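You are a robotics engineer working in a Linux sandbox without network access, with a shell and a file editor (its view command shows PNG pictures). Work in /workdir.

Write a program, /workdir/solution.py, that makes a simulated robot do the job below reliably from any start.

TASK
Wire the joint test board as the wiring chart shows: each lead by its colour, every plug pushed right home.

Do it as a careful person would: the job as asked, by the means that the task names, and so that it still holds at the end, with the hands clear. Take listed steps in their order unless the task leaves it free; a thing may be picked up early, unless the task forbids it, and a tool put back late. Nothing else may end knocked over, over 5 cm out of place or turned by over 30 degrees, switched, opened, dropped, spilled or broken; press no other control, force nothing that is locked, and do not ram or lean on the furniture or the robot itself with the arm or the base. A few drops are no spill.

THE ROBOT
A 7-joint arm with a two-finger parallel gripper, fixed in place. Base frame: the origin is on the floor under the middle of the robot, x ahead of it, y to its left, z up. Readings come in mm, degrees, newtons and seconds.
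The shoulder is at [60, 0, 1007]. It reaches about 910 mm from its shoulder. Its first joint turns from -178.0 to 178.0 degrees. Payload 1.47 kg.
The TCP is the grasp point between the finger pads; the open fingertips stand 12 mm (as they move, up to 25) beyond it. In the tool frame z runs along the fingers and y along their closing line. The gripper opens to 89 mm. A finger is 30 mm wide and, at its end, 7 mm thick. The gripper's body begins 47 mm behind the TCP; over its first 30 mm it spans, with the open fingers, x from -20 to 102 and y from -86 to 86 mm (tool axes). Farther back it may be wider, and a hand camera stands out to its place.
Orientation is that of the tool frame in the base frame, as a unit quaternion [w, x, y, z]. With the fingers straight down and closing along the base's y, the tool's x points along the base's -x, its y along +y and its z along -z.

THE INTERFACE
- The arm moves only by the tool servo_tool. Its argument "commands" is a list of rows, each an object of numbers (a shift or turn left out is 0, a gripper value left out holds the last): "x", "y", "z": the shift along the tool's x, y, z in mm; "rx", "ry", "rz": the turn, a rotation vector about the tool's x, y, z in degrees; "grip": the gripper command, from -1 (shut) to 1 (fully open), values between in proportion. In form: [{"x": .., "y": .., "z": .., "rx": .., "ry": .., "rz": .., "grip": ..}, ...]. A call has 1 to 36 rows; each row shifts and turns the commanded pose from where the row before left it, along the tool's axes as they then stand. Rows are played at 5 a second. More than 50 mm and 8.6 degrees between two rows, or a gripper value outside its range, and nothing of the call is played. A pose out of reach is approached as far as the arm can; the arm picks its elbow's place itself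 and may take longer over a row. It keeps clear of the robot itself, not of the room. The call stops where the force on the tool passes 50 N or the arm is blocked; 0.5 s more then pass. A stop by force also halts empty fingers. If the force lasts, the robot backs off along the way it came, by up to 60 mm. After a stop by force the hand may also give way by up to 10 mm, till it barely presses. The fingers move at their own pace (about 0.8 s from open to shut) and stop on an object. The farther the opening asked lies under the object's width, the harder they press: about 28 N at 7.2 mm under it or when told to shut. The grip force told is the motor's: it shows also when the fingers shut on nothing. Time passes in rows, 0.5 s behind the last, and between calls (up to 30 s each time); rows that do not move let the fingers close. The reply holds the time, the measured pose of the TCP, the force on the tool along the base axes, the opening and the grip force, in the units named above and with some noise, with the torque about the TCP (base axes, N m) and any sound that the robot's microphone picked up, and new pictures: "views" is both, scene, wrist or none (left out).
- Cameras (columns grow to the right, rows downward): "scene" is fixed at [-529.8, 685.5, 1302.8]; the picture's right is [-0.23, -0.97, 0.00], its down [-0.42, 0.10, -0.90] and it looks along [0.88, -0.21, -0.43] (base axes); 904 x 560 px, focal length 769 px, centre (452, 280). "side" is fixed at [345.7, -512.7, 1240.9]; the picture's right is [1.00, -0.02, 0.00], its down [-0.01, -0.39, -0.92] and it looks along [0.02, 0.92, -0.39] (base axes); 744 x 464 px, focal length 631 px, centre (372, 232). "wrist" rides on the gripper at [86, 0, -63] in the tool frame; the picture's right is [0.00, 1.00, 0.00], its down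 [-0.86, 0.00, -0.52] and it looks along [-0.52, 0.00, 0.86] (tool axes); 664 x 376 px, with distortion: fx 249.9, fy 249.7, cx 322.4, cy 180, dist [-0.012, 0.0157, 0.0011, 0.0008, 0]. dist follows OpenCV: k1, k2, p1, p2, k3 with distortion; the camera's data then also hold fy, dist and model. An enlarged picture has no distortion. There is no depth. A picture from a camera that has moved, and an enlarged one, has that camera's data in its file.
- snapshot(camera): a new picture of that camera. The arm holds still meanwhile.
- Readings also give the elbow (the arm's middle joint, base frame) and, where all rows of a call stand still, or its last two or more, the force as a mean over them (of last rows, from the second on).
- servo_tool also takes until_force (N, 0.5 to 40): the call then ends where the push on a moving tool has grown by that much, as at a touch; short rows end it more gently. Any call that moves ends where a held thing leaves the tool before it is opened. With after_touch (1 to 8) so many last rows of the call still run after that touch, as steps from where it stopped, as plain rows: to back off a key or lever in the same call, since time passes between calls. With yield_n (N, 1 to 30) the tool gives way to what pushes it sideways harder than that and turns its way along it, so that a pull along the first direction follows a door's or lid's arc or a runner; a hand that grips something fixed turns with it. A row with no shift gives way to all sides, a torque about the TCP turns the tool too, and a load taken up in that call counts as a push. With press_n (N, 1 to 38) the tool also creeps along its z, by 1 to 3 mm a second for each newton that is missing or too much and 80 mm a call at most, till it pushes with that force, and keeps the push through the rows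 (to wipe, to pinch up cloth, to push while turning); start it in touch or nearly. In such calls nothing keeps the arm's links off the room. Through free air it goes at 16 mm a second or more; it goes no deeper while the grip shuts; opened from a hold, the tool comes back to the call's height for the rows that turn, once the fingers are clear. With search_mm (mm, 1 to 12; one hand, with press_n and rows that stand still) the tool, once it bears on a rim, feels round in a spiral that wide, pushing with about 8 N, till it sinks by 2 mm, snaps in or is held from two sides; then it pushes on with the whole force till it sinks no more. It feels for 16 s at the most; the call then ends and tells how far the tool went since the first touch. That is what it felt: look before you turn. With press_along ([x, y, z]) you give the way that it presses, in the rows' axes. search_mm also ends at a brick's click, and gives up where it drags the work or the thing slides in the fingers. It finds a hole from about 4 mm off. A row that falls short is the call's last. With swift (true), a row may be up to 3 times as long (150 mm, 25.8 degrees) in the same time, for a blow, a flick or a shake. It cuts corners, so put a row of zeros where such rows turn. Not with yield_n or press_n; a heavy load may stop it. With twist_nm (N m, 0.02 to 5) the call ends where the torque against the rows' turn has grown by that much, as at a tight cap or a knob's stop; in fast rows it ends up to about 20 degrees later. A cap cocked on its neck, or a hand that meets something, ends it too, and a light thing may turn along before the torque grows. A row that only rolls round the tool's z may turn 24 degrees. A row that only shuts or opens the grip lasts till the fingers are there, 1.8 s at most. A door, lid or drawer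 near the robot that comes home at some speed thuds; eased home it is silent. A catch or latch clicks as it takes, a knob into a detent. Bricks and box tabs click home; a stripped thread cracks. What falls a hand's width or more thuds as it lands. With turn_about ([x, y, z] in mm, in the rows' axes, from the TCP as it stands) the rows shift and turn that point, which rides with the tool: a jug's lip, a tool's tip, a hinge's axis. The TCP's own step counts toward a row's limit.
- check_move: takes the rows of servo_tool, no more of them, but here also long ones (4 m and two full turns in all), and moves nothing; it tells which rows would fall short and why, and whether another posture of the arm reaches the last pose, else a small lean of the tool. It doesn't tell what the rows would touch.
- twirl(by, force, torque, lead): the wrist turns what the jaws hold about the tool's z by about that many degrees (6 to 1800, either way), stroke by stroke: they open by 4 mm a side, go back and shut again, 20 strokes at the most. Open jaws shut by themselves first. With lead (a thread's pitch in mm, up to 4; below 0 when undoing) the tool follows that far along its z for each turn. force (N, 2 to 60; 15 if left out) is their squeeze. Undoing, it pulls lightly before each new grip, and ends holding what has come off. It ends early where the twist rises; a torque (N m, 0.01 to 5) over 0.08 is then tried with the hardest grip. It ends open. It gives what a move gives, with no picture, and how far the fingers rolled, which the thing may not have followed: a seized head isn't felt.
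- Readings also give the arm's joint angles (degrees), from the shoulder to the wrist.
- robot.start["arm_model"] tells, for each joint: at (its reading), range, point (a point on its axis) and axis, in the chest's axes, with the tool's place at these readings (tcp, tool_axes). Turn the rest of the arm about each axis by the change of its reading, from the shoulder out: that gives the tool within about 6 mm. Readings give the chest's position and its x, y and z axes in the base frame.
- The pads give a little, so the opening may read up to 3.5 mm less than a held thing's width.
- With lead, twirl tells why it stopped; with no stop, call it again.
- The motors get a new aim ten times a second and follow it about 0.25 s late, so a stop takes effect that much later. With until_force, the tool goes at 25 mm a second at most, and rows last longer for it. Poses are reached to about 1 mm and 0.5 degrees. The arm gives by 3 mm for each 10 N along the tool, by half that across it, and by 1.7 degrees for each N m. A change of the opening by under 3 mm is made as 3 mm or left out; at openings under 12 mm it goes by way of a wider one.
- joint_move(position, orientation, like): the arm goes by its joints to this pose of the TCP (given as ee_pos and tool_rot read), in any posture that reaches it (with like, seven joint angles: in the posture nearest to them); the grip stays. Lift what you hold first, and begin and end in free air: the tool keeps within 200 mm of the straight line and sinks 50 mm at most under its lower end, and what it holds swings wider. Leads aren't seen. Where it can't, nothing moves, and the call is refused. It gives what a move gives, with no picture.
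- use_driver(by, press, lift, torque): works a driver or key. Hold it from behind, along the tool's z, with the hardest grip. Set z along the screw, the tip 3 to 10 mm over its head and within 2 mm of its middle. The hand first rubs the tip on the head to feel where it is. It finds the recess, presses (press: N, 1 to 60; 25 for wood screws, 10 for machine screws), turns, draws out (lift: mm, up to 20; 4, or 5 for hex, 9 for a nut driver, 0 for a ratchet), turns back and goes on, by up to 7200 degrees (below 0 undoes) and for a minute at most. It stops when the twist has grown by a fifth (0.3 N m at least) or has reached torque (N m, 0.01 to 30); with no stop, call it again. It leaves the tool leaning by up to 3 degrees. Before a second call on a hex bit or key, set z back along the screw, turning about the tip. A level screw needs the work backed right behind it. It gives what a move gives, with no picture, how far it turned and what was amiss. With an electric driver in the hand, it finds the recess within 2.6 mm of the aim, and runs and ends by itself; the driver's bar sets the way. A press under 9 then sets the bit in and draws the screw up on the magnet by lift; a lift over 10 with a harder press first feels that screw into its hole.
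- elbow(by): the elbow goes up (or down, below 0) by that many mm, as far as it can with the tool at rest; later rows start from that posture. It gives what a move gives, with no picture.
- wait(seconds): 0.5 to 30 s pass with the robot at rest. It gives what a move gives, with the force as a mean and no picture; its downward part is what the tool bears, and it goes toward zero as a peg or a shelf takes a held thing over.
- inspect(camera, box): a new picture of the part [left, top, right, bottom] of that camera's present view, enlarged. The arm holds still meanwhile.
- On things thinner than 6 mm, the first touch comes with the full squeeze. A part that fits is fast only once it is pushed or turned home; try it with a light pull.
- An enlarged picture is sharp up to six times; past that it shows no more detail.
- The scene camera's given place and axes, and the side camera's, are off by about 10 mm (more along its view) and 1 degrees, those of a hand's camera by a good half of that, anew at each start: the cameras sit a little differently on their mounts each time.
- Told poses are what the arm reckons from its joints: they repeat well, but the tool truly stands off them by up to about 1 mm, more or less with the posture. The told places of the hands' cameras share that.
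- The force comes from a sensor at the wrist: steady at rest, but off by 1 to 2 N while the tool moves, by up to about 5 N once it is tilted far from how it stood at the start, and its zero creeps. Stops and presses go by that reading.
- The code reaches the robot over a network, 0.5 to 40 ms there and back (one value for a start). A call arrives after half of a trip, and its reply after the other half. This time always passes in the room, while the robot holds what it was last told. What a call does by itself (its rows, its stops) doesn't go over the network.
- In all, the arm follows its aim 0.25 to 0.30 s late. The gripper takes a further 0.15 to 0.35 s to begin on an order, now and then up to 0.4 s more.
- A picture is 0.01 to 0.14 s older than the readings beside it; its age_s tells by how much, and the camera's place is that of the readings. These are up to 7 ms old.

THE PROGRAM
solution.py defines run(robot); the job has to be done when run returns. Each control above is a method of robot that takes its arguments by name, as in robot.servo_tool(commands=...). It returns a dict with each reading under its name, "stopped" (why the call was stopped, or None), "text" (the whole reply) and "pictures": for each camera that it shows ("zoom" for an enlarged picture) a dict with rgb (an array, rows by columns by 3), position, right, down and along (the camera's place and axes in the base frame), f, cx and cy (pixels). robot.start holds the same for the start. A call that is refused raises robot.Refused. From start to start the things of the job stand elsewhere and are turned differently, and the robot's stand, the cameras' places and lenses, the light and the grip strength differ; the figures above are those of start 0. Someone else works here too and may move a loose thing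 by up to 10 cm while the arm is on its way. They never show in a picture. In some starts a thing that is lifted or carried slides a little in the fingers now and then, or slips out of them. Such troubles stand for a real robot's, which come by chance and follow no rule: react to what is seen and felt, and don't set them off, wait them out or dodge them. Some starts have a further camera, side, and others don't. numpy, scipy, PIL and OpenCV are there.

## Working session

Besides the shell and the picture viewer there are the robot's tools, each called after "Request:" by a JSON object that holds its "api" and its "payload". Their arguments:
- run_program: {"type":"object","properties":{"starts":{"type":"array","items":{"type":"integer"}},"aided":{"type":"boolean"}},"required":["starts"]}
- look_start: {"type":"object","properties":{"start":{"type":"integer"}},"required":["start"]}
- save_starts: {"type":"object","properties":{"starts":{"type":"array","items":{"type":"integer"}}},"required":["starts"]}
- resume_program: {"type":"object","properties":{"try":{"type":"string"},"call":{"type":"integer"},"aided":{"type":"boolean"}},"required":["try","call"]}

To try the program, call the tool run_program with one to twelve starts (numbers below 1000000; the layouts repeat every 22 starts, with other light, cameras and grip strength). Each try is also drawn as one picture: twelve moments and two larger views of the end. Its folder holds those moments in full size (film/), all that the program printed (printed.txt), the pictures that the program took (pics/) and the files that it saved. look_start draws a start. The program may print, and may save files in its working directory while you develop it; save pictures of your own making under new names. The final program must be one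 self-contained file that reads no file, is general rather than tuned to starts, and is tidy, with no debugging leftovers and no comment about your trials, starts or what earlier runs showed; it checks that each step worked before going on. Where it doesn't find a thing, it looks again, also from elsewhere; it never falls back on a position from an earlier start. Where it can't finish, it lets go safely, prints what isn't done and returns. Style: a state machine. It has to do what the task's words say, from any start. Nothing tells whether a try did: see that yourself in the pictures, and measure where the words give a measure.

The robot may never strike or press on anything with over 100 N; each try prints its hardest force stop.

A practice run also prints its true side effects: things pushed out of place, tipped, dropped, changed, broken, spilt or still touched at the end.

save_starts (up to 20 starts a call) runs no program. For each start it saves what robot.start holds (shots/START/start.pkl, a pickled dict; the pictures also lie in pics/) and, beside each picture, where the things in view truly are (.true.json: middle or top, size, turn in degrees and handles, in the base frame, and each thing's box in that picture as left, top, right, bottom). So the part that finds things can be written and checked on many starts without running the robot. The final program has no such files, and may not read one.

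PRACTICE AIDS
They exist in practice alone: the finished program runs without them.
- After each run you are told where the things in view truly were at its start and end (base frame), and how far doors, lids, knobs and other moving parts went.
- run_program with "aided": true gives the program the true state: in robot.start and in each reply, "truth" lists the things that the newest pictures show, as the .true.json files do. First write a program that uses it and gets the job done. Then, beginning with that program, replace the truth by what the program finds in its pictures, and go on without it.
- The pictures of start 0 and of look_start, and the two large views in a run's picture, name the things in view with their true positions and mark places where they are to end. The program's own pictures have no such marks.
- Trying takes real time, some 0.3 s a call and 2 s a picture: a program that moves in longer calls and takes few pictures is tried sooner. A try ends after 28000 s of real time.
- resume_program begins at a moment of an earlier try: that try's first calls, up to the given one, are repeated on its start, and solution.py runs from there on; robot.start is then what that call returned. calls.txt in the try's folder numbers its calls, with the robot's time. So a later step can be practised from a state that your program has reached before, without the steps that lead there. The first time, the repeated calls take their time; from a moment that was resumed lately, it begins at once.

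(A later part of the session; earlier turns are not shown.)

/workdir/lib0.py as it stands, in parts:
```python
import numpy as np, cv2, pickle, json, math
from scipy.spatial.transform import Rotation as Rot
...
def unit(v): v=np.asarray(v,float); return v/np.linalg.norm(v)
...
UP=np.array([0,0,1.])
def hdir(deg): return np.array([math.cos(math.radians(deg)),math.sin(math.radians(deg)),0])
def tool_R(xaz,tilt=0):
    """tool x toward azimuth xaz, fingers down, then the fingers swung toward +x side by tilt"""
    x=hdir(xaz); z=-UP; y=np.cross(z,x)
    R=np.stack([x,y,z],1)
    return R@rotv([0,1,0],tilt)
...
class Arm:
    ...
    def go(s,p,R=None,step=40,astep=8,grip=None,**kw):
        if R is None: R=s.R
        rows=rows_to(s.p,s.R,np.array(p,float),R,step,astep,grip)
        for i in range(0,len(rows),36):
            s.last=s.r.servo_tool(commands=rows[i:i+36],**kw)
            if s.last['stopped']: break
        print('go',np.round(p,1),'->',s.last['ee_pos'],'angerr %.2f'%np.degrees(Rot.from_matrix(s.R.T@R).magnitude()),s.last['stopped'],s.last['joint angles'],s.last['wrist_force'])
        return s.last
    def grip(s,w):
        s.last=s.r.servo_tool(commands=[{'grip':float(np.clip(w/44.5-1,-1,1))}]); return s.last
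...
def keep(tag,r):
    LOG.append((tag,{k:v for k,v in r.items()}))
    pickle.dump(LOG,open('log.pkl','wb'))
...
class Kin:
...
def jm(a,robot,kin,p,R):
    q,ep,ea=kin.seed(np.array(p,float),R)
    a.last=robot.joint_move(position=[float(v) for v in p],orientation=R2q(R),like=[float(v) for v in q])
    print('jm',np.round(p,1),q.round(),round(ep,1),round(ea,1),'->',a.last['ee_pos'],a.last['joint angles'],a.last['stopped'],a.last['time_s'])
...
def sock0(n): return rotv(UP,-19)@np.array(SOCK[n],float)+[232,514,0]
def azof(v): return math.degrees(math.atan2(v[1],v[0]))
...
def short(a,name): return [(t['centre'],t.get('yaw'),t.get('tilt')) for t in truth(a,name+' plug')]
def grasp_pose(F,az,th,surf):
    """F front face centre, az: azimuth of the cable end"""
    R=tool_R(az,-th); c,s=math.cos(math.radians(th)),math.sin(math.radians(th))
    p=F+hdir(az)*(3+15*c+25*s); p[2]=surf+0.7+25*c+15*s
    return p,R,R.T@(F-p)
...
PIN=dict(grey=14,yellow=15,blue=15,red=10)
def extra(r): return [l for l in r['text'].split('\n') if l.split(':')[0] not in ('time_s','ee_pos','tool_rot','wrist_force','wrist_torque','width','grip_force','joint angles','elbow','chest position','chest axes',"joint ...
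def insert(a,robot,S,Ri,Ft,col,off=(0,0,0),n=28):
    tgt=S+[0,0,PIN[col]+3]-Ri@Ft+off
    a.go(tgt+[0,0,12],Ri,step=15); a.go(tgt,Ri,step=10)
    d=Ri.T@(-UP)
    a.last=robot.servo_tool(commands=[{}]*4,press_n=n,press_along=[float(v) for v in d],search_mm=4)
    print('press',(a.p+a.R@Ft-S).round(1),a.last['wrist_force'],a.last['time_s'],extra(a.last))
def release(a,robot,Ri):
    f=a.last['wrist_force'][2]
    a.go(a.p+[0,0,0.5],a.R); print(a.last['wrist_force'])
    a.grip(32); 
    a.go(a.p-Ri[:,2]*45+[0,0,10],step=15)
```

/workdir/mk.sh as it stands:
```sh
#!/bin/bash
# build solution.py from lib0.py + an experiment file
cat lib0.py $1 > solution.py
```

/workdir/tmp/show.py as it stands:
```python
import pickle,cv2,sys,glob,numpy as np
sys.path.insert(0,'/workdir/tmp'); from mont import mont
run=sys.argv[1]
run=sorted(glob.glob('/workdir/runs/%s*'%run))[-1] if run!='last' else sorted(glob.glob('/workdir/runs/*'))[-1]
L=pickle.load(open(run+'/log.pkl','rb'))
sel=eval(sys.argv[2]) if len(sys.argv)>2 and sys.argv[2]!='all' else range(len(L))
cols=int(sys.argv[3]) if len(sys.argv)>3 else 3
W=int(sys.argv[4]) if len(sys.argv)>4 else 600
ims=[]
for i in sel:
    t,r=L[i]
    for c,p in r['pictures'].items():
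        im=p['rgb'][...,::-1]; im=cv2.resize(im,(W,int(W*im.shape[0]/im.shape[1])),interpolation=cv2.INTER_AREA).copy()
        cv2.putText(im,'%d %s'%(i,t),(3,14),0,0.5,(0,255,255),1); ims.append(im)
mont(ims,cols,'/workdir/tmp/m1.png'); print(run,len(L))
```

Request:
{"api": "run_program", "payload": {"starts": [1,3,4,5,6,7,9,12], "aided": true}}

```text
start 1: the program ran to its end; ended at 50 s after 35 calls; force stops 0; side effects: none; picture: runs/010_start1/film.png
truly, at the start (base frame, mm): red lead middle [478.0, 307.0, 761.0]; red plug middle [404.0, 242.0, 765.0], turned -35.0 degrees; red plug middle [443.0, 215.0, 765.0], turned -35.0 degrees; grey lead middle [324.0, 415.0, 761.0]; grey plug middle [249.0, 349.0, 765.0], turned -35.0 degrees; grey plug middle [288.0, 321.0, 765.0], turned -35.0 degrees; yellow lead middle [401.0, 361.0, 761.0]; yellow plug middle [325.0, 294.0, 765.0], turned -35.0 degrees; yellow plug middle [365.0, 267.0, 765.0], turned -35.0 degrees; blue lead middle [555.0, 253.0, 761.0]; blue plug middle [479.0, 186.0, 765.0], turned -35.0 degrees; blue plug middle [519.0, 159.0, 765.0], turned -35.0 degrees; kitting board middle [422.0, 309.0, 754.0], turned -35.0 degrees; joint test board middle [176.0, 613.0, 777.0], turned -40.0 degrees; violet test lamp cord middle [579.0, 463.0, 756.0]
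truly, at the end (base frame, mm): red lead middle [441.0, 362.0, 762.0]; red plug middle [402.0, 240.0, 766.0], turned -5.0 degrees; red plug middle [572.0, 364.0, 758.0], turned 82.0 degrees; grey lead middle [313.0, 458.0, 759.0]; grey plug middle [249.0, 347.0, 765.0], turned -11.0 degrees; grey plug middle [441.0, 419.0, 765.0], turned 64.0 degrees; yellow lead middle [348.0, 411.0, 762.0]; yellow plug middle [322.0, 294.0, 767.0], turned -7.0 degrees; yellow plug middle [459.0, 375.0, 765.0], turned 58.0 degrees; blue lead middle [555.0, 253.0, 761.0]; blue plug middle [479.0, 186.0, 765.0], turned -35.0 degrees; blue plug middle [519.0, 159.0, 765.0], turned -35.0 degrees; kitting board middle [422.0, 309.0, 754.0], turned -35.0 degrees; violet test lamp plug middle [707.0, 269.0, 825.0], turned -135.0 degrees; violet test lamp cord middle [579.0, 463.0, 756.0]; marker tracker plug middle [788.0, 350.0, 825.0], turned -135.0 degrees
truly, parts that move: test lamp switch turns from -7 (shut) to 7 (open) degrees: 7 at the start, 7 to 7 on the way, 7 at the end; tracker power switch turns from -7 (shut) to 7 (open) degrees: -7 at the start, -7 to -7 on the way, -7 at the end
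grey 18.0 [([-7, 0, 27], 0, 16.0), ([-7, -1, 27], 3, 16.0), ([-6, -1, 28], 4, 16.0), ([-6, -1, 27], 3, 16.0), ([-6, -1, 28], 4, 16.0)]
yellow 32.7 steady
red 47.6 steady
turned {'name': 'grey plug', 'centre': [441.0, 419.0, 765.0], 'size': [16.0, 14.0, 50.0], 'yaw': 64.0, 'tilt': 90, 'foot_top_z': [758.0, 772.0]}
turned {'name': 'yellow plug', 'centre': [459.0, 375.0, 765.0], 'size': [14.0, 14.0, 51.0], 'yaw': 58.0, 'tilt': 90, 'foot_top_z': [758.0, 772.0]}
turned {'name': 'red plug', 'centre': [572.0, 364.0, 758.0], 'size': [14.0, 14.0, 46.0], 'yaw': 82.0, 'tilt': 84, 'foot_top_z': [749.0, 768.0]}

start 3: the program ran to its end; ended at 89 s after 57 calls; force stops 0; side effects: none; picture: runs/010_start3/film.png
truly, at the start (base frame, mm): red lead middle [619.0, 275.0, 761.0]; red plug middle [530.0, 233.0, 765.0], turned -51.0 degrees; red plug middle [560.0, 196.0, 765.0], turned -51.0 degrees; grey lead middle [501.0, 421.0, 761.0]; grey plug middle [410.0, 378.0, 765.0], turned -51.0 degrees; grey plug middle [440.0, 340.0, 765.0], turned -51.0 degrees; yellow lead middle [560.0, 347.0, 761.0]; yellow plug middle [469.0, 304.0, 765.0], turned -51.0 degrees; yellow plug middle [499.0, 267.0, 765.0], turned -51.0 degrees; blue lead middle [679.0, 202.0, 761.0]; blue plug middle [587.0, 159.0, 765.0], turned -51.0 degrees; blue plug middle [617.0, 121.0, 765.0], turned -51.0 degrees; kitting board middle [566.0, 292.0, 754.0], turned -51.0 degrees
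truly, at the end (base frame, mm): red lead middle [594.0, 309.0, 778.0]; red plug middle [536.0, 228.0, 767.0], turned 39.0 degrees; red plug middle [637.0, 222.0, 765.0], turned 10.0 degrees; grey lead middle [489.0, 468.0, 760.0]; grey plug middle [411.0, 382.0, 767.0], turned -14.0 degrees; grey plug middle [561.0, 373.0, 765.0], turned 17.0 degrees; yellow lead middle [536.0, 396.0, 764.0]; yellow plug middle [472.0, 305.0, 767.0], turned -17.0 degrees; yellow plug middle [585.0, 298.0, 765.0], turned 11.0 degrees; blue lead middle [679.0, 202.0, 761.0]; blue plug middle [587.0, 158.0, 765.0], turned -52.0 degrees; blue plug middle [617.0, 121.0, 765.0], turned -51.0 degrees; kitting board middle [566.0, 292.0, 754.0], turned -51.0 degrees; violet test lamp cord middle [721.0, 463.0, 756.0]; joint test board middle [263.0, 572.0, 777.0], turned -44.0 degrees; violet test lamp plug middle [848.0, 269.0, 825.0], turned -135.0 degrees
truly, parts that move: test lamp switch turns from -7 (shut) to 7 (open) degrees: 7 at the start, 7 to 7 on the way, 7 at the end; tracker power switch turns from -7 (shut) to 7 (open) degrees: -7 at the start, -7 to -7 on the way, -7 at the end
grey 20.0 steady
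above MOVED yellow lead [574.0, 321.0, 761.0] None [[560.0, 347.0, 761.0]]
down MOVED yellow lead [574.0, 321.0, 761.0] None [[560.0, 347.0, 761.0]]
yellow 34.9 [([-5, 0, 26], 0, 14.0), ([-6, 0, 27], 0, 14.0), ([-6, 0, 27], 4, 14.0), ([-6, 0, 26], 4, 14.0), ([-6, 0, 27], 4, 14.0)]
red 53.4 steady
grey 71.0 steady
yellow 86.0 [([-6, 0, 26], -3, 14.0), ([-6, 0, 26], -3, 14.0), ([-6, 0, 27], -3, 14.0), ([-6, 0, 27], -3, 14.0), ([-6, 0, 27], -3, 14.0)]
turned {'name': 'red plug', 'centre': [536.0, 228.0, 767.0], 'size': [14.0, 14.0, 46.0], 'yaw': 39.0, 'tilt': 82, 'foot_top_z': [757.0, 777.0]}

start 4: the program ran to its end; ended at 63 s after 46 calls; force stops 0; side effects: none; picture: runs/010_start4/film.png
truly, at the start (base frame, mm): red lead middle [608.0, 295.0, 761.0]; red plug middle [526.0, 241.0, 765.0], turned -43.0 degrees; red plug middle [561.0, 208.0, 765.0], turned -43.0 degrees; grey lead middle [470.0, 423.0, 761.0]; grey plug middle [386.0, 367.0, 765.0], turned -43.0 degrees; grey plug middle [422.0, 334.0, 765.0], turned -43.0 degrees; yellow lead middle [539.0, 358.0, 761.0]; yellow plug middle [455.0, 303.0, 765.0], turned -43.0 degrees; yellow plug middle [490.0, 270.0, 765.0], turned -43.0 degrees; blue lead middle [678.0, 231.0, 761.0]; blue plug middle [593.0, 175.0, 765.0], turned -43.0 degrees; blue plug middle [628.0, 143.0, 765.0], turned -43.0 degrees; kitting board middle [553.0, 304.0, 754.0], turned -43.0 degrees
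truly, at the end (base frame, mm): red lead middle [576.0, 329.0, 768.0]; red plug middle [529.0, 241.0, 767.0], turned 133.0 degrees; red plug middle [682.0, 344.0, 765.0], turned -79.0 degrees; grey lead middle [433.0, 477.0, 757.0]; grey plug middle [387.0, 367.0, 765.0], turned -11.0 degrees; grey plug middle [540.0, 424.0, 765.0], turned 53.0 degrees; yellow lead middle [512.0, 420.0, 762.0]; yellow plug middle [458.0, 302.0, 766.0], turned -14.0 degrees; yellow plug middle [640.0, 398.0, 758.0], turned 71.0 degrees; blue lead middle [678.0, 231.0, 761.0]; blue plug middle [593.0, 175.0, 765.0], turned -43.0 degrees; blue plug middle [628.0, 143.0, 765.0], turned -43.0 degrees; violet test lamp plug middle [813.0, 234.0, 825.0], turned -135.0 degrees; marker tracker plug middle [894.0, 315.0, 825.0], turned -135.0 degrees; violet test lamp cord middle [685.0, 428.0, 756.0]; marker tracker cord middle [874.0, 372.0, 762.0]
truly, parts that move: test lamp switch turns from -7 (shut) to 7 (open) degrees: 7 at the start, 7 to 7 on the way, 7 at the end; tracker power switch turns from -7 (shut) to 7 (open) degrees: -7 at the start, -7 to -7 on the way, -7 at the end; log key slides from 0 (shut) to 5 (open) mm: -0 at the start, -0 to -0 on the way, -0 at the end
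grey 18.0 steady
yellow 32.9 steady
red 48.1 steady
turned {'name': 'grey plug', 'centre': [540.0, 424.0, 765.0], 'size': [16.0, 14.0, 50.0], 'yaw': 53.0, 'tilt': 90, 'foot_top_z': [758.0, 772.0]}
turned {'name': 'yellow plug', 'centre': [640.0, 398.0, 758.0], 'size': [14.0, 14.0, 51.0], 'yaw': 71.0, 'tilt': 84, 'foot_top_z': [748.0, 768.0]}
   ! 52.2 ['out of reach, approached as far as the arm can: row 3 (row 3: the arm is stretched; short by 38.0 mm and 7.0 degrees)']
   ! 53.8 ['out of reach, approached as far as the arm can: row 1 (row 1: the arm is stretched; short by 35.0 mm and 5.0 degrees)']
   ! 54.5 ['out of reach, approached as far as the arm can: row 1 (row 1: the arm is stretched; short by 36.0 mm and 5.0 degrees)']
   ! 57.1 ['out of reach, approached as far as the arm can: row 1 (row 1: the arm is stretched; short by 23.0 mm and 4.0 degrees)']
   ! 59.3 ['out of reach, approached as far as the arm can: row 8 (row 8: the arm is stretched; short by 25.0 mm and 5.0 degrees)']
   ! 60.1 ['out of reach, approached as far as the arm can: row 1 (row 1: the arm is stretched; short by 9.0 mm and 7.0 degrees)']
   ! 60.9 ['out of reach, approached as far as the arm can: row 1 (row 1: the arm is stretched; short by 22.0 mm and 6.0 degrees)']
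red 60.9 [([-34, 4, 141], 0, 0.0), ([-34, 4, 141], 0, 0.0), ([-100, -25, 135], 37, 0.0), ([-98, -24, 135], 36, 0.0), ([-96, -25, 135], 36, 0.0)]
   ! 63.1 ['out of reach, approached as far as the arm can: row 1 (row 1: the arm is stretched; short by 10.0 mm and 7.0 degrees)']

start 5: the program ran to its end; ended at 98 s after 68 calls; force stops 0; side effects: none; picture: runs/010_start5/film.png
truly, at the start (base frame, mm): red lead middle [617.0, 179.0, 761.0]; red plug middle [534.0, 126.0, 765.0], turned -44.0 degrees; red plug middle [569.0, 93.0, 765.0], turned -44.0 degrees; grey lead middle [481.0, 309.0, 761.0]; grey plug middle [396.0, 255.0, 765.0], turned -44.0 degrees; grey plug middle [431.0, 222.0, 765.0], turned -44.0 degrees; yellow lead middle [549.0, 244.0, 761.0]; yellow plug middle [464.0, 189.0, 765.0], turned -44.0 degrees; yellow plug middle [499.0, 156.0, 765.0], turned -44.0 degrees; blue lead middle [686.0, 115.0, 761.0]; blue plug middle [600.0, 60.0, 765.0], turned -44.0 degrees; blue plug middle [635.0, 27.0, 765.0], turned -44.0 degrees; kitting board middle [562.0, 189.0, 754.0], turned -44.0 degrees
truly, at the end (base frame, mm): red lead middle [532.0, 216.0, 770.0]; red plug middle [538.0, 114.0, 770.0], turned 25.0 degrees; red plug middle [636.0, 173.0, 765.0], turned 57.0 degrees; grey lead middle [486.0, 335.0, 776.0]; grey plug middle [389.0, 303.0, 761.0], turned 116.0 degrees; grey plug middle [515.0, 249.0, 768.0], turned -126.0 degrees; yellow lead middle [473.0, 376.0, 759.0]; yellow plug middle [455.0, 278.0, 766.0], turned 11.0 degrees; yellow plug middle [524.0, 282.0, 765.0], turned 18.0 degrees; blue lead middle [686.0, 115.0, 761.0]; blue plug middle [600.0, 60.0, 765.0], turned -44.0 degrees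; blue plug middle [635.0, 27.0, 765.0], turned -44.0 degrees; kitting board middle [562.0, 189.0, 754.0], turned -44.0 degrees; violet test lamp cord middle [756.0, 357.0, 756.0]; violet test lamp plug middle [884.0, 163.0, 825.0], turned -135.0 degrees; marker tracker plug middle [965.0, 244.0, 825.0], turned -135.0 degrees
truly, parts that move: test lamp switch turns from -7 (shut) to 7 (open) degrees: 7 at the start, 7 to 7 on the way, 7 at the end; tracker power switch turns from -7 (shut) to 7 (open) degrees: -7 at the start, -7 to -7 on the way, -7 at the end
grey 17.8 steady
above MOVED yellow lead [558.0, 233.0, 761.0] None [[549.0, 244.0, 761.0]]
down MOVED yellow lead [558.0, 233.0, 761.0] None [[549.0, 244.0, 761.0]]
yellow 32.8 steady
red 48.1 steady
grey 64.2 steady
yellow 80.0 [([-6, 0, 27], 0, 16.0), ([39, 1, 137], 0, 16.0), ([-189, -65, 87], 35, 16.0), ([39, 0, 138], 0, 16.0), ([-4, -1, 29], 0, 16.0)]
red 95.5 [([-4, 0, 27], -6, 14.0), ([-5, 0, 26], -6, 14.0), ([-4, 0, 27], -5, 14.0), ([-5, 0, 26], -6, 14.0), ([-5, 0, 27], -6, 14.0)]

start 6: the program ran to its end; ended at 83 s after 57 calls; force stops 0; side effects: none; picture: runs/010_start6/film.png
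truly, at the start (base frame, mm): red lead middle [638.0, 270.0, 761.0]; red plug middle [556.0, 216.0, 765.0], turned -42.0 degrees; red plug middle [591.0, 184.0, 765.0], turned -43.0 degrees; grey lead middle [500.0, 398.0, 761.0]; grey plug middle [416.0, 342.0, 765.0], turned -42.0 degrees; grey plug middle [452.0, 309.0, 765.0], turned -43.0 degrees; yellow lead middle [569.0, 334.0, 761.0]; yellow plug middle [485.0, 278.0, 765.0], turned -42.0 degrees; yellow plug middle [521.0, 246.0, 765.0], turned -43.0 degrees; blue lead middle [708.0, 207.0, 761.0]; blue plug middle [624.0, 151.0, 765.0], turned -42.0 degrees; blue plug middle [659.0, 119.0, 765.0], turned -43.0 degrees; kitting board middle [583.0, 280.0, 754.0], turned -42.0 degrees
truly, at the end (base frame, mm): red lead middle [595.0, 317.0, 765.0]; red plug middle [557.0, 211.0, 768.0], turned -17.0 degrees; red plug middle [667.0, 244.0, 765.0], turned 27.0 degrees; grey lead middle [490.0, 448.0, 759.0]; grey plug middle [416.0, 342.0, 765.0], turned -21.0 degrees; grey plug middle [610.0, 397.0, 765.0], turned 54.0 degrees; yellow lead middle [549.0, 361.0, 764.0]; yellow plug middle [491.0, 282.0, 768.0], turned 0.0 degrees; yellow plug middle [561.0, 257.0, 765.0], turned -13.0 degrees; blue lead middle [708.0, 207.0, 761.0]; blue plug middle [624.0, 151.0, 765.0], turned -43.0 degrees; blue plug middle [659.0, 119.0, 765.0], turned -43.0 degrees; kitting board middle [583.0, 280.0, 754.0], turned -42.0 degrees; violet test lamp cord middle [756.0, 428.0, 756.0]; violet test lamp plug middle [884.0, 234.0, 825.0], turned -135.0 degrees; marker tracker plug middle [965.0, 315.0, 825.0], turned -135.0 degrees
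truly, parts that move: test lamp switch turns from -7 (shut) to 7 (open) degrees: 7 at the start, 7 to 7 on the way, 7 at the end; log key slides from 0 (shut) to 5 (open) mm: -0 at the start, -0 to -0 on the way, -0 at the end
grey 17.9 [([-6, 0, 26], 0, 16.0), ([-6, 0, 26], 0, 16.0), ([-5, 0, 26], 4, 16.0), ([-5, 0, 27], 3, 16.0), ([-6, 0, 27], 3, 16.0)]
above MOVED yellow lead [587.0, 305.0, 761.0] None [[569.0, 334.0, 761.0]]
above MOVED yellow plug [514.0, 240.0, 765.0] -64.0 [[485.0, 278.0, 765.0], [521.0, 246.0, 765.0]]
down MOVED yellow lead [587.0, 305.0, 761.0] None [[569.0, 334.0, 761.0]]
down MOVED yellow plug [514.0, 240.0, 765.0] -64.0 [[485.0, 278.0, 765.0], [521.0, 246.0, 765.0]]
yellow 34.3 steady
red 49.2 [([-4, 0, 26], 0, 13.9), ([-4, 1, 26], 0, 13.9), ([-4, 0, 27], 3, 13.9), ([-4, 0, 27], 3, 13.9), ([-4, 0, 26], 3, 13.9)]
turned {'name': 'grey plug', 'centre': [610.0, 397.0, 765.0], 'size': [16.0, 14.0, 50.0], 'yaw': 54.0, 'tilt': 90, 'foot_top_z': [758.0, 772.0]}
yellow 64.2 [([-6, -1, 26], -6, 13.9), ([-6, -1, 26], -6, 13.9), ([-6, 0, 25], -6, 13.9), ([-6, 0, 26], -6, 13.9), ([-6, 0, 26], -8, 13.9)]
red 80.5 [([-4, 0, 25], -6, 13.9), ([-4, 0, 25], -6, 13.9), ([-4, 0, 25], -6, 13.9), ([-4, 0, 26], -6, 13.9), ([-4, 0, 25], -6, 13.9)]

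start 7: the program ran to its end; ended at 67 s after 46 calls; force stops 0; side effects: none; picture: runs/010_start7/film.png
truly, at the start (base frame, mm): red lead middle [636.0, 161.0, 761.0]; red plug middle [549.0, 115.0, 765.0], turned -48.0 degrees; red plug middle [581.0, 79.0, 765.0], turned -48.0 degrees; grey lead middle [512.0, 302.0, 761.0]; grey plug middle [423.0, 255.0, 765.0], turned -48.0 degrees; grey plug middle [455.0, 219.0, 765.0], turned -48.0 degrees; yellow lead middle [574.0, 231.0, 761.0]; yellow plug middle [485.0, 184.0, 765.0], turned -48.0 degrees; yellow plug middle [517.0, 148.0, 765.0], turned -48.0 degrees; blue lead middle [699.0, 91.0, 761.0]; blue plug middle [610.0, 43.0, 765.0], turned -48.0 degrees; blue plug middle [641.0, 7.0, 765.0], turned -48.0 degrees; kitting board middle [582.0, 176.0, 754.0], turned -48.0 degrees
truly, at the end (base frame, mm): red lead middle [599.0, 225.0, 764.0]; red plug middle [547.0, 114.0, 767.0], turned -15.0 degrees; red plug middle [713.0, 183.0, 765.0], turned 57.0 degrees; grey lead middle [529.0, 386.0, 756.0]; grey plug middle [435.0, 319.0, 757.0], turned -42.0 degrees; grey plug middle [576.0, 282.0, 769.0], turned 19.0 degrees; yellow lead middle [544.0, 259.0, 778.0]; yellow plug middle [488.0, 175.0, 766.0], turned 41.0 degrees; yellow plug middle [574.0, 166.0, 765.0], turned -30.0 degrees; blue lead middle [699.0, 91.0, 761.0]; blue plug middle [610.0, 43.0, 765.0], turned -48.0 degrees; blue plug middle [641.0, 7.0, 765.0], turned -48.0 degrees; kitting board middle [582.0, 176.0, 754.0], turned -48.0 degrees; violet test lamp cord middle [756.0, 357.0, 756.0]; joint test board middle [347.0, 486.0, 777.0], turned -59.0 degrees; tracker power switch middle [810.0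, 527.0, 800.0], turned to -7.0 degrees (shut -7.0, open 7.0)
truly, parts that move: test lamp switch turns from -7 (shut) to 7 (open) degrees: 7 at the start, 7 to 7 on the way, 7 at the end; log key slides from 0 (shut) to 5 (open) mm: -0 at the start, -0 to -0 on the way, -0 at the end; tracker power switch turns from -7 (shut) to 7 (open) degrees: -7 at the start, -7 to -7 on the way, -7 at the end
grey 17.8 steady
above MOVED yellow lead [578.0, 224.0, 761.0] None [[574.0, 231.0, 761.0]]
down MOVED yellow lead [578.0, 224.0, 761.0] None [[574.0, 231.0, 761.0]]
yellow 33.0 steady
red 48.2 steady
grey 64.5 [([-11, 1, 26], 12, 14.0), ([-12, 0, 26], 12, 14.0), ([-11, 0, 28], 12, 14.0), ([-12, 0, 26], 12, 14.0), ([-11, 0, 27], 12, 14.0)]
turned {'name': 'yellow plug', 'centre': [488.0, 175.0, 766.0], 'size': [14.0, 14.0, 51.0], 'yaw': 41.0, 'tilt': 83, 'foot_top_z': [756.0, 776.0]}
turned {'name': 'red plug', 'centre': [713.0, 183.0, 765.0], 'size': [14.0, 14.0, 46.0], 'yaw': 57.0, 'tilt': 90, 'foot_top_z': [758.0, 772.0]}

start 9: the program ran to its end; ended at 49 s after 35 calls; force stops 0; side effects: none; picture: runs/010_start9/film.png
truly, at the start (base frame, mm): red lead middle [570.0, 180.0, 761.0]; red plug middle [484.0, 131.0, 765.0], turned -46.0 degrees; red plug middle [518.0, 97.0, 765.0], turned -46.0 degrees; grey lead middle [440.0, 316.0, 761.0]; grey plug middle [353.0, 266.0, 765.0], turned -46.0 degrees; grey plug middle [386.0, 231.0, 765.0], turned -46.0 degrees; yellow lead middle [505.0, 248.0, 761.0]; yellow plug middle [418.0, 197.0, 765.0], turned -46.0 degrees; yellow plug middle [451.0, 163.0, 765.0], turned -46.0 degrees; blue lead middle [636.0, 113.0, 761.0]; blue plug middle [548.0, 62.0, 765.0], turned -46.0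 degrees; blue plug middle [581.0, 27.0, 765.0], turned -46.0 degrees; kitting board middle [516.0, 193.0, 754.0], turned -46.0 degrees
truly, at the end (base frame, mm): red lead middle [534.0, 238.0, 761.0]; red plug middle [482.0, 124.0, 766.0], turned -10.0 degrees; red plug middle [665.0, 223.0, 761.0], turned 80.0 degrees; grey lead middle [420.0, 364.0, 762.0]; grey plug middle [352.0, 256.0, 765.0], turned -27.0 degrees; grey plug middle [529.0, 310.0, 765.0], turned 46.0 degrees; yellow lead middle [472.0, 302.0, 761.0]; yellow plug middle [417.0, 193.0, 766.0], turned -11.0 degrees; yellow plug middle [591.0, 255.0, 765.0], turned 59.0 degrees; blue lead middle [636.0, 113.0, 761.0]; blue plug middle [548.0, 62.0, 765.0], turned -46.0 degrees; blue plug middle [581.0, 27.0, 765.0], turned -46.0 degrees; kitting board middle [516.0, 193.0, 754.0], turned -46.0 degrees; violet test lamp cord middle [685.0, 357.0, 756.0]; violet test lamp plug middle [813.0, 163.0, 825.0], turned -135.0 degrees; marker tracker plug middle [894.0, 244.0, 825.0], turned -135.0 degrees
truly, parts that move: test lamp switch turns from -7 (shut) to 7 (open) degrees: 7 at the start, 7 to 7 on the way, 7 at the end; tracker power switch turns from -7 (shut) to 7 (open) degrees: -7 at the start, -7 to -7 on the way, -7 at the end
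grey 18.0 [([-6, 0, 27], 0, 15.8), ([-6, 0, 27], 2, 15.8), ([-6, 0, 27], 3, 15.8), ([-6, 0, 28], 4, 15.8), ([-7, 1, 27], 4, 15.8)]
above MOVED yellow lead [510.0, 243.0, 761.0] None [[505.0, 248.0, 761.0]]
down MOVED yellow lead [510.0, 242.0, 761.0] None [[505.0, 248.0, 761.0]]
yellow 32.5 steady
red 46.9 steady
turned {'name': 'grey plug', 'centre': [529.0, 310.0, 765.0], 'size': [16.0, 14.0, 50.0], 'yaw': 46.0, 'tilt': 90, 'foot_top_z': [758.0, 772.0]}
turned {'name': 'yellow plug', 'centre': [591.0, 255.0, 765.0], 'size': [14.0, 14.0, 51.0], 'yaw': 59.0, 'tilt': 90, 'foot_top_z': [758.0, 772.0]}
turned {'name': 'red plug', 'centre': [665.0, 223.0, 761.0], 'size': [14.0, 14.0, 46.0], 'yaw': 80.0, 'tilt': 84, 'foot_top_z': [749.0, 772.0]}

start 12: the program ran to its end; ended at 84 s after 57 calls; force stops 0; side effects: none; picture: runs/010_start12/film.png
truly, at the start (base frame, mm): red lead middle [459.0, 278.0, 761.0]; red plug middle [375.0, 225.0, 765.0], turned -44.0 degrees; red plug middle [409.0, 192.0, 765.0], turned -44.0 degrees; grey lead middle [324.0, 408.0, 761.0]; grey plug middle [238.0, 355.0, 765.0], turned -44.0 degrees; grey plug middle [273.0, 321.0, 765.0], turned -44.0 degrees; yellow lead middle [391.0, 343.0, 761.0]; yellow plug middle [306.0, 289.0, 765.0], turned -44.0 degrees; yellow plug middle [340.0, 256.0, 765.0], turned -44.0 degrees; blue lead middle [527.0, 213.0, 761.0]; blue plug middle [441.0, 159.0, 765.0], turned -44.0 degrees; blue plug middle [476.0, 125.0, 765.0], turned -44.0 degrees; kitting board middle [404.0, 288.0, 754.0], turned -44.0 degrees; violet test lamp cord middle [544.0, 428.0, 756.0]; violet test lamp plug middle [672.0, 233.0, 825.0], turned -135.0 degrees; tracker power switch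 middle [598.0, 598.0, 800.0], turned to -7.0 degrees (shut -7.0, open 7.0)
truly, at the end (base frame, mm): red lead middle [426.0, 346.0, 762.0]; red plug middle [382.0, 221.0, 765.0], turned -17.0 degrees; red plug middle [551.0, 342.0, 758.0], turned 71.0 degrees; grey lead middle [334.0, 437.0, 762.0]; grey plug middle [240.0, 356.0, 767.0], turned -22.0 degrees; grey plug middle [435.0, 352.0, 765.0], turned 42.0 degrees; yellow lead middle [344.0, 383.0, 764.0]; yellow plug middle [307.0, 292.0, 768.0], turned 10.0 degrees; yellow plug middle [384.0, 284.0, 765.0], turned 8.0 degrees; blue lead middle [527.0, 213.0, 761.0]; blue plug middle [441.0, 159.0, 765.0], turned -44.0 degrees; blue plug middle [476.0, 125.0, 765.0], turned -44.0 degrees; kitting board middle [404.0, 288.0, 754.0], turned -44.0 degrees; violet test lamp cord middle [544.0, 428.0, 756.0]; joint test board middle [115.0, 586.0, 777.0], turned -68.0 degrees; violet test lamp plug middle [672.0, 233.0, 825.0], turned -135.0 degrees
truly, parts that move: tracker power switch turns from -7 (shut) to 7 (open) degrees: -7 at the start, -7 to -7 on the way, -7 at the end; test lamp switch turns from -7 (shut) to 7 (open) degrees: 7 at the start, 7 to 7 on the way, 7 at the end; log key slides from 0 (shut) to 5 (open) mm: -0 at the start, -0 to -0 on the way, -0 at the end
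grey 18.1 steady
yellow 33.0 steady
red 49.8 steady
grey 65.5 steady
yellow 81.7 [([-6, 0, 26], -5, 14.1), ([-6, 0, 26], -5, 14.1), ([-6, 1, 27], -4, 14.1), ([-6, 0, 26], -4, 14.1), ([-6, 0, 27], -5, 14.1)]
turned {'name': 'red plug', 'centre': [551.0, 342.0, 758.0], 'size': [14.0, 14.0, 46.0], 'yaw': 71.0, 'tilt': 85, 'foot_top_z': [749.0, 767.0]}
```

```bash
cd /workdir; python3 - <<'E'
s=open('lib0.py').read()
s=s.replace("import numpy as np,","import builtins\n_F=open('dbg.txt','a')\ndef print(*a): builtins.print(*a,file=_F,flush=True)\nimport numpy as np,",1)
open('lib0.py','w').write(s)
E
cat > e7.py <<'E'
def run(robot):
    a=Arm(robot); kin=Kin(robot.start)
    Bx,By=hdir(-19),hdir(71); B=np.array([232,514,0.])
    th=26
    for col,C,sn,spot,iaz in [('grey',[343,316,765.],'enc',(90,-150),71),('red',[474,182,765.],'pow',(30,-160),71),('yellow',[408,248,765.],'force',(270,40),71)]:
        print('=====',col)
        ax=-hdir(44); F=np.array(C)+ax*(18-PIN[col]/2)
        p,R,Ft=grasp_pose(F,44,th,758)
        jm(a,robot,kin,p+[0,0,200],R); a.grip(34)
        a.go(p+[0,0,10],R);a.go(p,R); a.grip(0)
        S=sock0(sn)
        a.go(p+[0,0,330],tool_R(44,0),step=25)
        sp=B+Bx*spot[0]+By*spot[1]; d=unit((S-sp)*[1,1,0]); az=azof(d)
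        Rl=tool_R(iaz,10)
        a.go(sp-hdir(iaz)*60+[0,0,1090],Rl,step=25)
        a.go(sp-hdir(iaz)*60+[0,0,1040],Rl,step=15)
        a.go(sp+d*90-hdir(iaz)*30+[0,0,940],tool_R(iaz,35),step=15)
        for err,off,dy in [(0,(0,0,0),0),(0,Bx*2.5,0),(0,-By*3,0),(-5,(0,0,0),0),(-10,(0,0,0),0),(0,(0,0,0),6),(4,(0,0,0),0)]:
            if dy and col!='grey': continue
            Ri=tool_R(iaz+dy,90-th+err); tip=Ft+tool_R(iaz,90-th).T@(-UP)*PIN[col]
            tgt=S+[0,0,3]-Ri@tip+off
            a.go(tgt+[0,0,12],Ri,step=15); a.go(tgt,Ri,step=10)
            keep('%s%d'%(col,err),robot.inspect(camera='wrist',box=[252,190,392,270]))
            t0=a.last['time_s']; t1=short(a,col)
            dd=Ri.T@(-UP)
            a.last=robot.servo_tool(commands=[{}]*4,press_n=25,press_along=[float(v) for v in dd],search_mm=4)
            print('TRY',err,np.round(off,1),dy,(a.p+a.R@Ft-S).round(1),round(a.last['time_s']-t0,1),[e[:75] for e in extra(a.last)],[t for t in t1 if t[0][2]>790],[t for t in short(a,col) if t[0][2]>790])
            fm=[]
            for k in range(7):
                dd=a.R.T@UP*4
                a.last=robot.servo_tool(commands=[dict(x=dd[0]/2,y=dd[1]/2,z=dd[2]/2)]*2); fm.append(a.last['wrist_force'][2])
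            print('TRY pull',fm)
        Ri=tool_R(iaz,90-th)
        insert(a,robot,S,Ri,Ft,col)
        release(a,robot,Ri)
        a.go(a.p+[0,0,200],tool_R(iaz,35))
E
./mk.sh e7.py
```

```text
(no output)
```

Request:
{"api": "run_program", "payload": {"starts": [0], "aided": true}}

```text
start 0: the program ran to its end; ended at 418 s after 257 calls; force stops 1, the hardest at 50 N; side effects: none; picture: runs/011_start0/film.png
truly, at the start (base frame, mm): red lead middle [560.0, 231.0, 761.0]; red plug middle [474.0, 182.0, 765.0], turned -46.0 degrees; red plug middle [508.0, 147.0, 765.0], turned -46.0 degrees; grey lead middle [430.0, 367.0, 761.0]; grey plug middle [343.0, 316.0, 765.0], turned -46.0 degrees; grey plug middle [376.0, 282.0, 765.0], turned -46.0 degrees; yellow lead middle [495.0, 299.0, 761.0]; yellow plug middle [408.0, 248.0, 765.0], turned -46.0 degrees; yellow plug middle [441.0, 214.0, 765.0], turned -46.0 degrees; blue lead middle [625.0, 164.0, 761.0]; blue plug middle [538.0, 113.0, 765.0], turned -46.0 degrees; blue plug middle [571.0, 78.0, 765.0], turned -46.0 degrees; kitting board middle [505.0, 244.0, 754.0], turned -46.0 degrees
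truly, at the end (base frame, mm): red lead middle [187.0, 494.0, 843.0]; red plug middle [116.0, 502.0, 807.0], turned -20.0 degrees; red plug middle [168.0, 399.0, 766.0], turned -11.0 degrees; grey lead middle [249.0, 490.0, 840.0]; grey plug middle [167.0, 484.0, 805.0], turned -20.0 degrees; grey plug middle [277.0, 383.0, 769.0], turned 1.0 degrees; yellow lead middle [394.0, 573.0, 796.0]; yellow plug middle [336.0, 531.0, 805.0], turned -17.0 degrees; yellow plug middle [481.0, 484.0, 757.0], turned 55.0 degrees; blue lead middle [625.0, 164.0, 761.0]; blue plug middle [538.0, 113.0, 765.0], turned -46.0 degrees; blue plug middle [571.0, 78.0, 765.0], turned -46.0 degrees; joint test board middle [232.0, 514.0, 777.0], turned -19.0 degrees; wiring chart middle [312.0, 826.0, 883.0], turned -43.0 degrees; kitting board middle [505.0, 244.0, 754.0], turned -46.0 degrees; test lamp switch middle [585.0, 641.0, 779.0], turned to 7.0 degrees (shut -7.0, open 7.0)
truly, parts that move: test lamp switch turns from -7 (shut) to 7 (open) degrees: 7 at the start, 7 to 7 on the way, 7 at the end; tracker power switch turns from -7 (shut) to 7 (open) degrees: -7 at the start, -7 to -7 on the way, -7 at the end
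```

```bash
cd /workdir; python3 tmp/show.py last "[0,1,4,7,8,11,13,14,17]" 3 600; cat $(ls -d runs/* | tail -1)/dbg.txt | grep -E "^(TRY|==|press)" | sed -e 's/the tool went since the first touch/went/; s/stopped in row 4: it sank and bears again, or is held from two sides; the /sank/' | cut -c1-330 
```

```text
/workdir/runs/011_start0 19
===== grey
TRY 0 [0 0 0] 0 [ 0.2  0.6 -0.1] 3.7 ['mean force: [-1.6, -0.49, 8.63]', 'went: [-0.4, -1.9, -10.2]', 'heard: snap', 'sankc'] [([167.0, 483.0, 822.0], -20.0, 1)] [([167.0, 483.0, 805.0], -19.0, 4)]
TRY pull [-10.5, -0.6, -0.9, -1.0, -1.0, -0.9, -0.9]
TRY 0 [ 2.4 -0.8  0. ] 0 [ 0.3  0.7 -0.1] 5.8 ['mean force: [-1.69, -1.27, 7.82]', 'went: [-1.4, 0.6, -13.9]', 'heard: snap', 'sankc'] [([167.0, 482.0, 823.0], -20.0, 1)] [([167.0, 483.0, 805.0], -20.0, 2)]
TRY pull [-8.1, -2.8, -0.9, -0.9, -1.1, -0.9, -0.9]
TRY 0 [-1.  -2.8 -0. ] 0 [ 0.2  0.7 -0.4] 5.8 ['mean force: [-1.49, -0.69, 7.78]', 'went: [0.2, 2.3, -14.3]', 'heard: snap', 'sankc'] [([166.0, 480.0, 822.0], -20.0, 1)] [([167.0, 483.0, 805.0], -19.0, 3)]
TRY pull [-10.4, -0.4, -0.9, -1.1, -1.0, -0.9, -0.8]
TRY -5 [0 0 0] 0 [ 0.8  1.1 -0.5] 5.0 ['mean force: [-1.35, -0.79, 8.66]', 'went: [-1.1, -3.4, -11.4]', 'heard: snap', 'sankc'] [([167.0, 486.0, 822.0], -19.0, 6)] [([167.0, 484.0, 805.0], -19.0, 0)]
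TRY pull [-8.6, -3.0, -0.8, -0.6, -0.8, -0.9, -0.9]
TRY -10 [0 0 0] 0 [ 0.6  1.3 -0.7] 7.2 ['mean force: [-1.3, -2.04, 11.91]', 'went: [-2.0, -6.3, -14.1]', 'heard: snap', 'sankc'] [([167.0, 488.0, 822.0], -19.0, 10)] [([167.0, 484.0, 805.0], -19.0, 1)]
TRY pull [-8.4, -2.6, -0.8, -0.9, -0.9, -0.7, -0.7]
TRY 0 [0 0 0] 6 [-0.2  1.4  4.4] 17.1 ['mean force: [-0.95, 0.84, 9.75]', 'went: [-3.2, -2.8, -9.0]', 'sankc'] [([167.0, 483.0, 823.0], -13.0, 1)] [([166.0, 482.0, 811.0], -19.0, 6)]
TRY pull [-2.2, -1.1, -0.9, -1.0, -1.1, -0.9, -1.0]
TRY 4 [0 0 0] 0 [0.2 1.2 4.5] 4.1 ['mean force: [-1.16, 0.54, 8.15]', 'went: [-0.5, -2.1, -5.2]', 'sankc'] [([166.0, 481.0, 823.0], -21.0, 1)] [([166.0, 482.0, 811.0], -19.0, 6)]
TRY pull [-4.9, -0.9, -1.0, -1.1, -0.8, -0.9, -0.8]
press [ 0.7  1.6 -1.9] [-1.1, 0.8, 0.6] 132.6 ['mean force: [-1.48, 0.26, 8.56]', 'went: [-0.6, -1.7, -10.8]', 'heard: snap', 'sankcommanded pose is now the measured one']
===== red
TRY 0 [0 0 0] 0 [-0.3  1.6 -0.7] 3.9 ['mean force: [-0.99, 0.02, 8.6]', 'went: [-0.8, -1.6, -8.2]', 'heard: snap', 'sankc'] [([117.0, 500.0, 821.0], -18.0, 1)] [([115.0, 501.0, 807.0], -18.0, 4)]
TRY pull [-9.9, 2.1, -0.8, -0.6, -0.8, -0.8, -0.9]
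TRY 0 [ 2.4 -0.8  0. ] 0 [-0.1  2.  -1.2] 7.7 ['mean force: [-0.35, -0.48, 8.09]', 'went: [-4.7, 1.5, -11.1]', 'heard: snap', 'sankc'] [([119.0, 499.0, 822.0], -19.0, 2)] [([115.0, 501.0, 807.0], -20.0, 4)]
TRY pull [-10.0, 1.4, -0.6, -1.0, -0.8, -0.8, -0.7]
TRY 0 [-1.  -2.8 -0. ] 0 [-0.4  2.3 -1.4] 8.6 ['mean force: [-0.85, -0.89, 7.97]', 'went: [1.1, 3.6, -10.7]', 'heard: snap', 'sankc'] [([115.0, 498.0, 822.0], -19.0, 2)] [([116.0, 502.0, 807.0], -19.0, 1)]
TRY pull [-9.8, -0.2, -0.8, -0.7, -0.7, -0.8, -0.9]
TRY -5 [0 0 0] 0 [-0.3  2.3 -1.5] 12.6 ['mean force: [-1.16, 0.91, 8.07]', 'went: [-1.0, -3.8, -9.1]', 'heard: snap', 'sankc'] [([117.0, 503.0, 821.0], -19.0, 7)] [([116.0, 502.0, 807.0], -18.0, 0)]
TRY pull [-9.7, 4.7, -0.8, -0.9, -0.9, -0.9, -1.3]
TRY -10 [0 0 0] 0 [0.  3.4 5.9] 17.6 ['mean force: [-0.42, 1.61, 6.96]', 'went: [-0.8, -1.9, -1.0]'] [([117.0, 504.0, 820.0], -19.0, 13)] [([117.0, 505.0, 813.0], -18.0, 9)]
TRY pull [0.8, 1.7, -0.8, -0.6, -0.5, -0.6, -0.5]
TRY 4 [0 0 0] 0 [-1.4 -0.1  4.2] 6.9 ['mean force: [-1.98, -1.09, 12.04]', 'went: [-0.9, -4.1, -5.8]', 'sankc'] [([116.0, 500.0, 820.0], -21.0, 6)] [([114.0, 497.0, 811.0], -20.0, 15)]
TRY pull [-0.9, -1.0, -1.0, -1.1, -1.2, -1.2, -1.0]
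press [-0.5  1.7 -0.6] [-1.0, 2.7, -0.5] 272.6 ['mean force: [-1.75, -1.1, 9.7]', 'went: [-0.3, -1.3, -8.3]', 'heard: snap', 'sankcommanded pose is now the measured one']
===== yellow
TRY 0 [0 0 0] 0 [ 2.1 -0.1  1.7] 6.0 ['mean force: [-2.07, -0.96, 7.55]', 'went: [2.2, -2.4, -14.9]', 'heard: snap', 'sankc'] [([334.0, 531.0, 822.0], -19.0, 0)] [([336.0, 530.0, 805.0], -19.0, 2)]
TRY pull [-5.2, -9.8, 0.1, -1.0, -0.9, -0.9, -0.8]
TRY 0 [ 2.4 -0.8  0. ] 0 [2.5 0.3 1.2] 3.5 ['mean force: [-2.51, -0.6, 7.28]', 'went: [-0.2, -1.2, -10.6]', 'heard: snap', 'sankc'] [([337.0, 530.0, 822.0], -19.0, 1)] [([336.0, 530.0, 805.0], -19.0, 1)]
TRY pull [-5.3, -9.6, 0.0, -0.9, -0.6, -0.7, -1.1]
TRY 0 [-1.  -2.8 -0. ] 0 [2.5 0.8 1. ] 5.6 ['mean force: [-1.67, -1.3, 7.92]', 'went: [1.5, 1.1, -15.2]', 'heard: snap', 'sankc'] [([334.0, 528.0, 822.0], -19.0, 2)] [([336.0, 530.0, 805.0], -19.0, 0)]
TRY pull [-5.0, -9.8, -0.8, -0.9, -0.9, -1.4, -0.8]
TRY -5 [0 0 0] 0 [2.9 1.3 0.6] 10.2 ['mean force: [-1.77, -0.82, 9.62]', 'went: [2.1, -5.1, -17.7]', 'heard: snap', 'sankc'] [([334.0, 533.0, 821.0], -19.0, 8)] [([336.0, 530.0, 805.0], -17.0, 0)]
TRY pull [-6.6, -3.2, 1.7, -0.9, -0.9, -0.9, -1.0]
TRY -10 [0 0 0] 0 [ 4.3  4.1 10.8] 14.6 ['mean force: [-0.86, 1.08, 8.96]', 'went: [3.1, -2.7, -5.4]', 'sankc'] [([336.0, 534.0, 822.0], -19.0, 18)] [([338.0, 535.0, 814.0], -18.0, 12)]
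TRY pull [-0.6, -0.8, -0.7, -0.7, -0.5, -0.7, -0.6]
TRY 4 [0 0 0] 0 [3.2 1.9 1.1] 9.1 ['mean force: [-1.75, 0.25, 7.23]', 'went: [3.8, 1.2, -14.9]', 'heard: snap', 'sankc'] [([333.0, 528.0, 821.0], -18.0, 4)] [([337.0, 531.0, 805.0], -17.0, 1)]
TRY pull [-7.3, -9.7, -0.7, -0.8, -0.9, -1.0, -0.9]
press [3.2 1.9 0.4] [-1.0, 0.1, -0.9] 413.0 ['mean force: [-1.67, -0.85, 8.89]', 'went: [3.6, -0.9, -16.7]', 'heard: snap', 'stops so far: 1, the hardest at 50 N', 'stopped in row 4: the force on the tool passed its limit at 50 N (the readings are from after the stop); the commanded pose is now the measured one']
```

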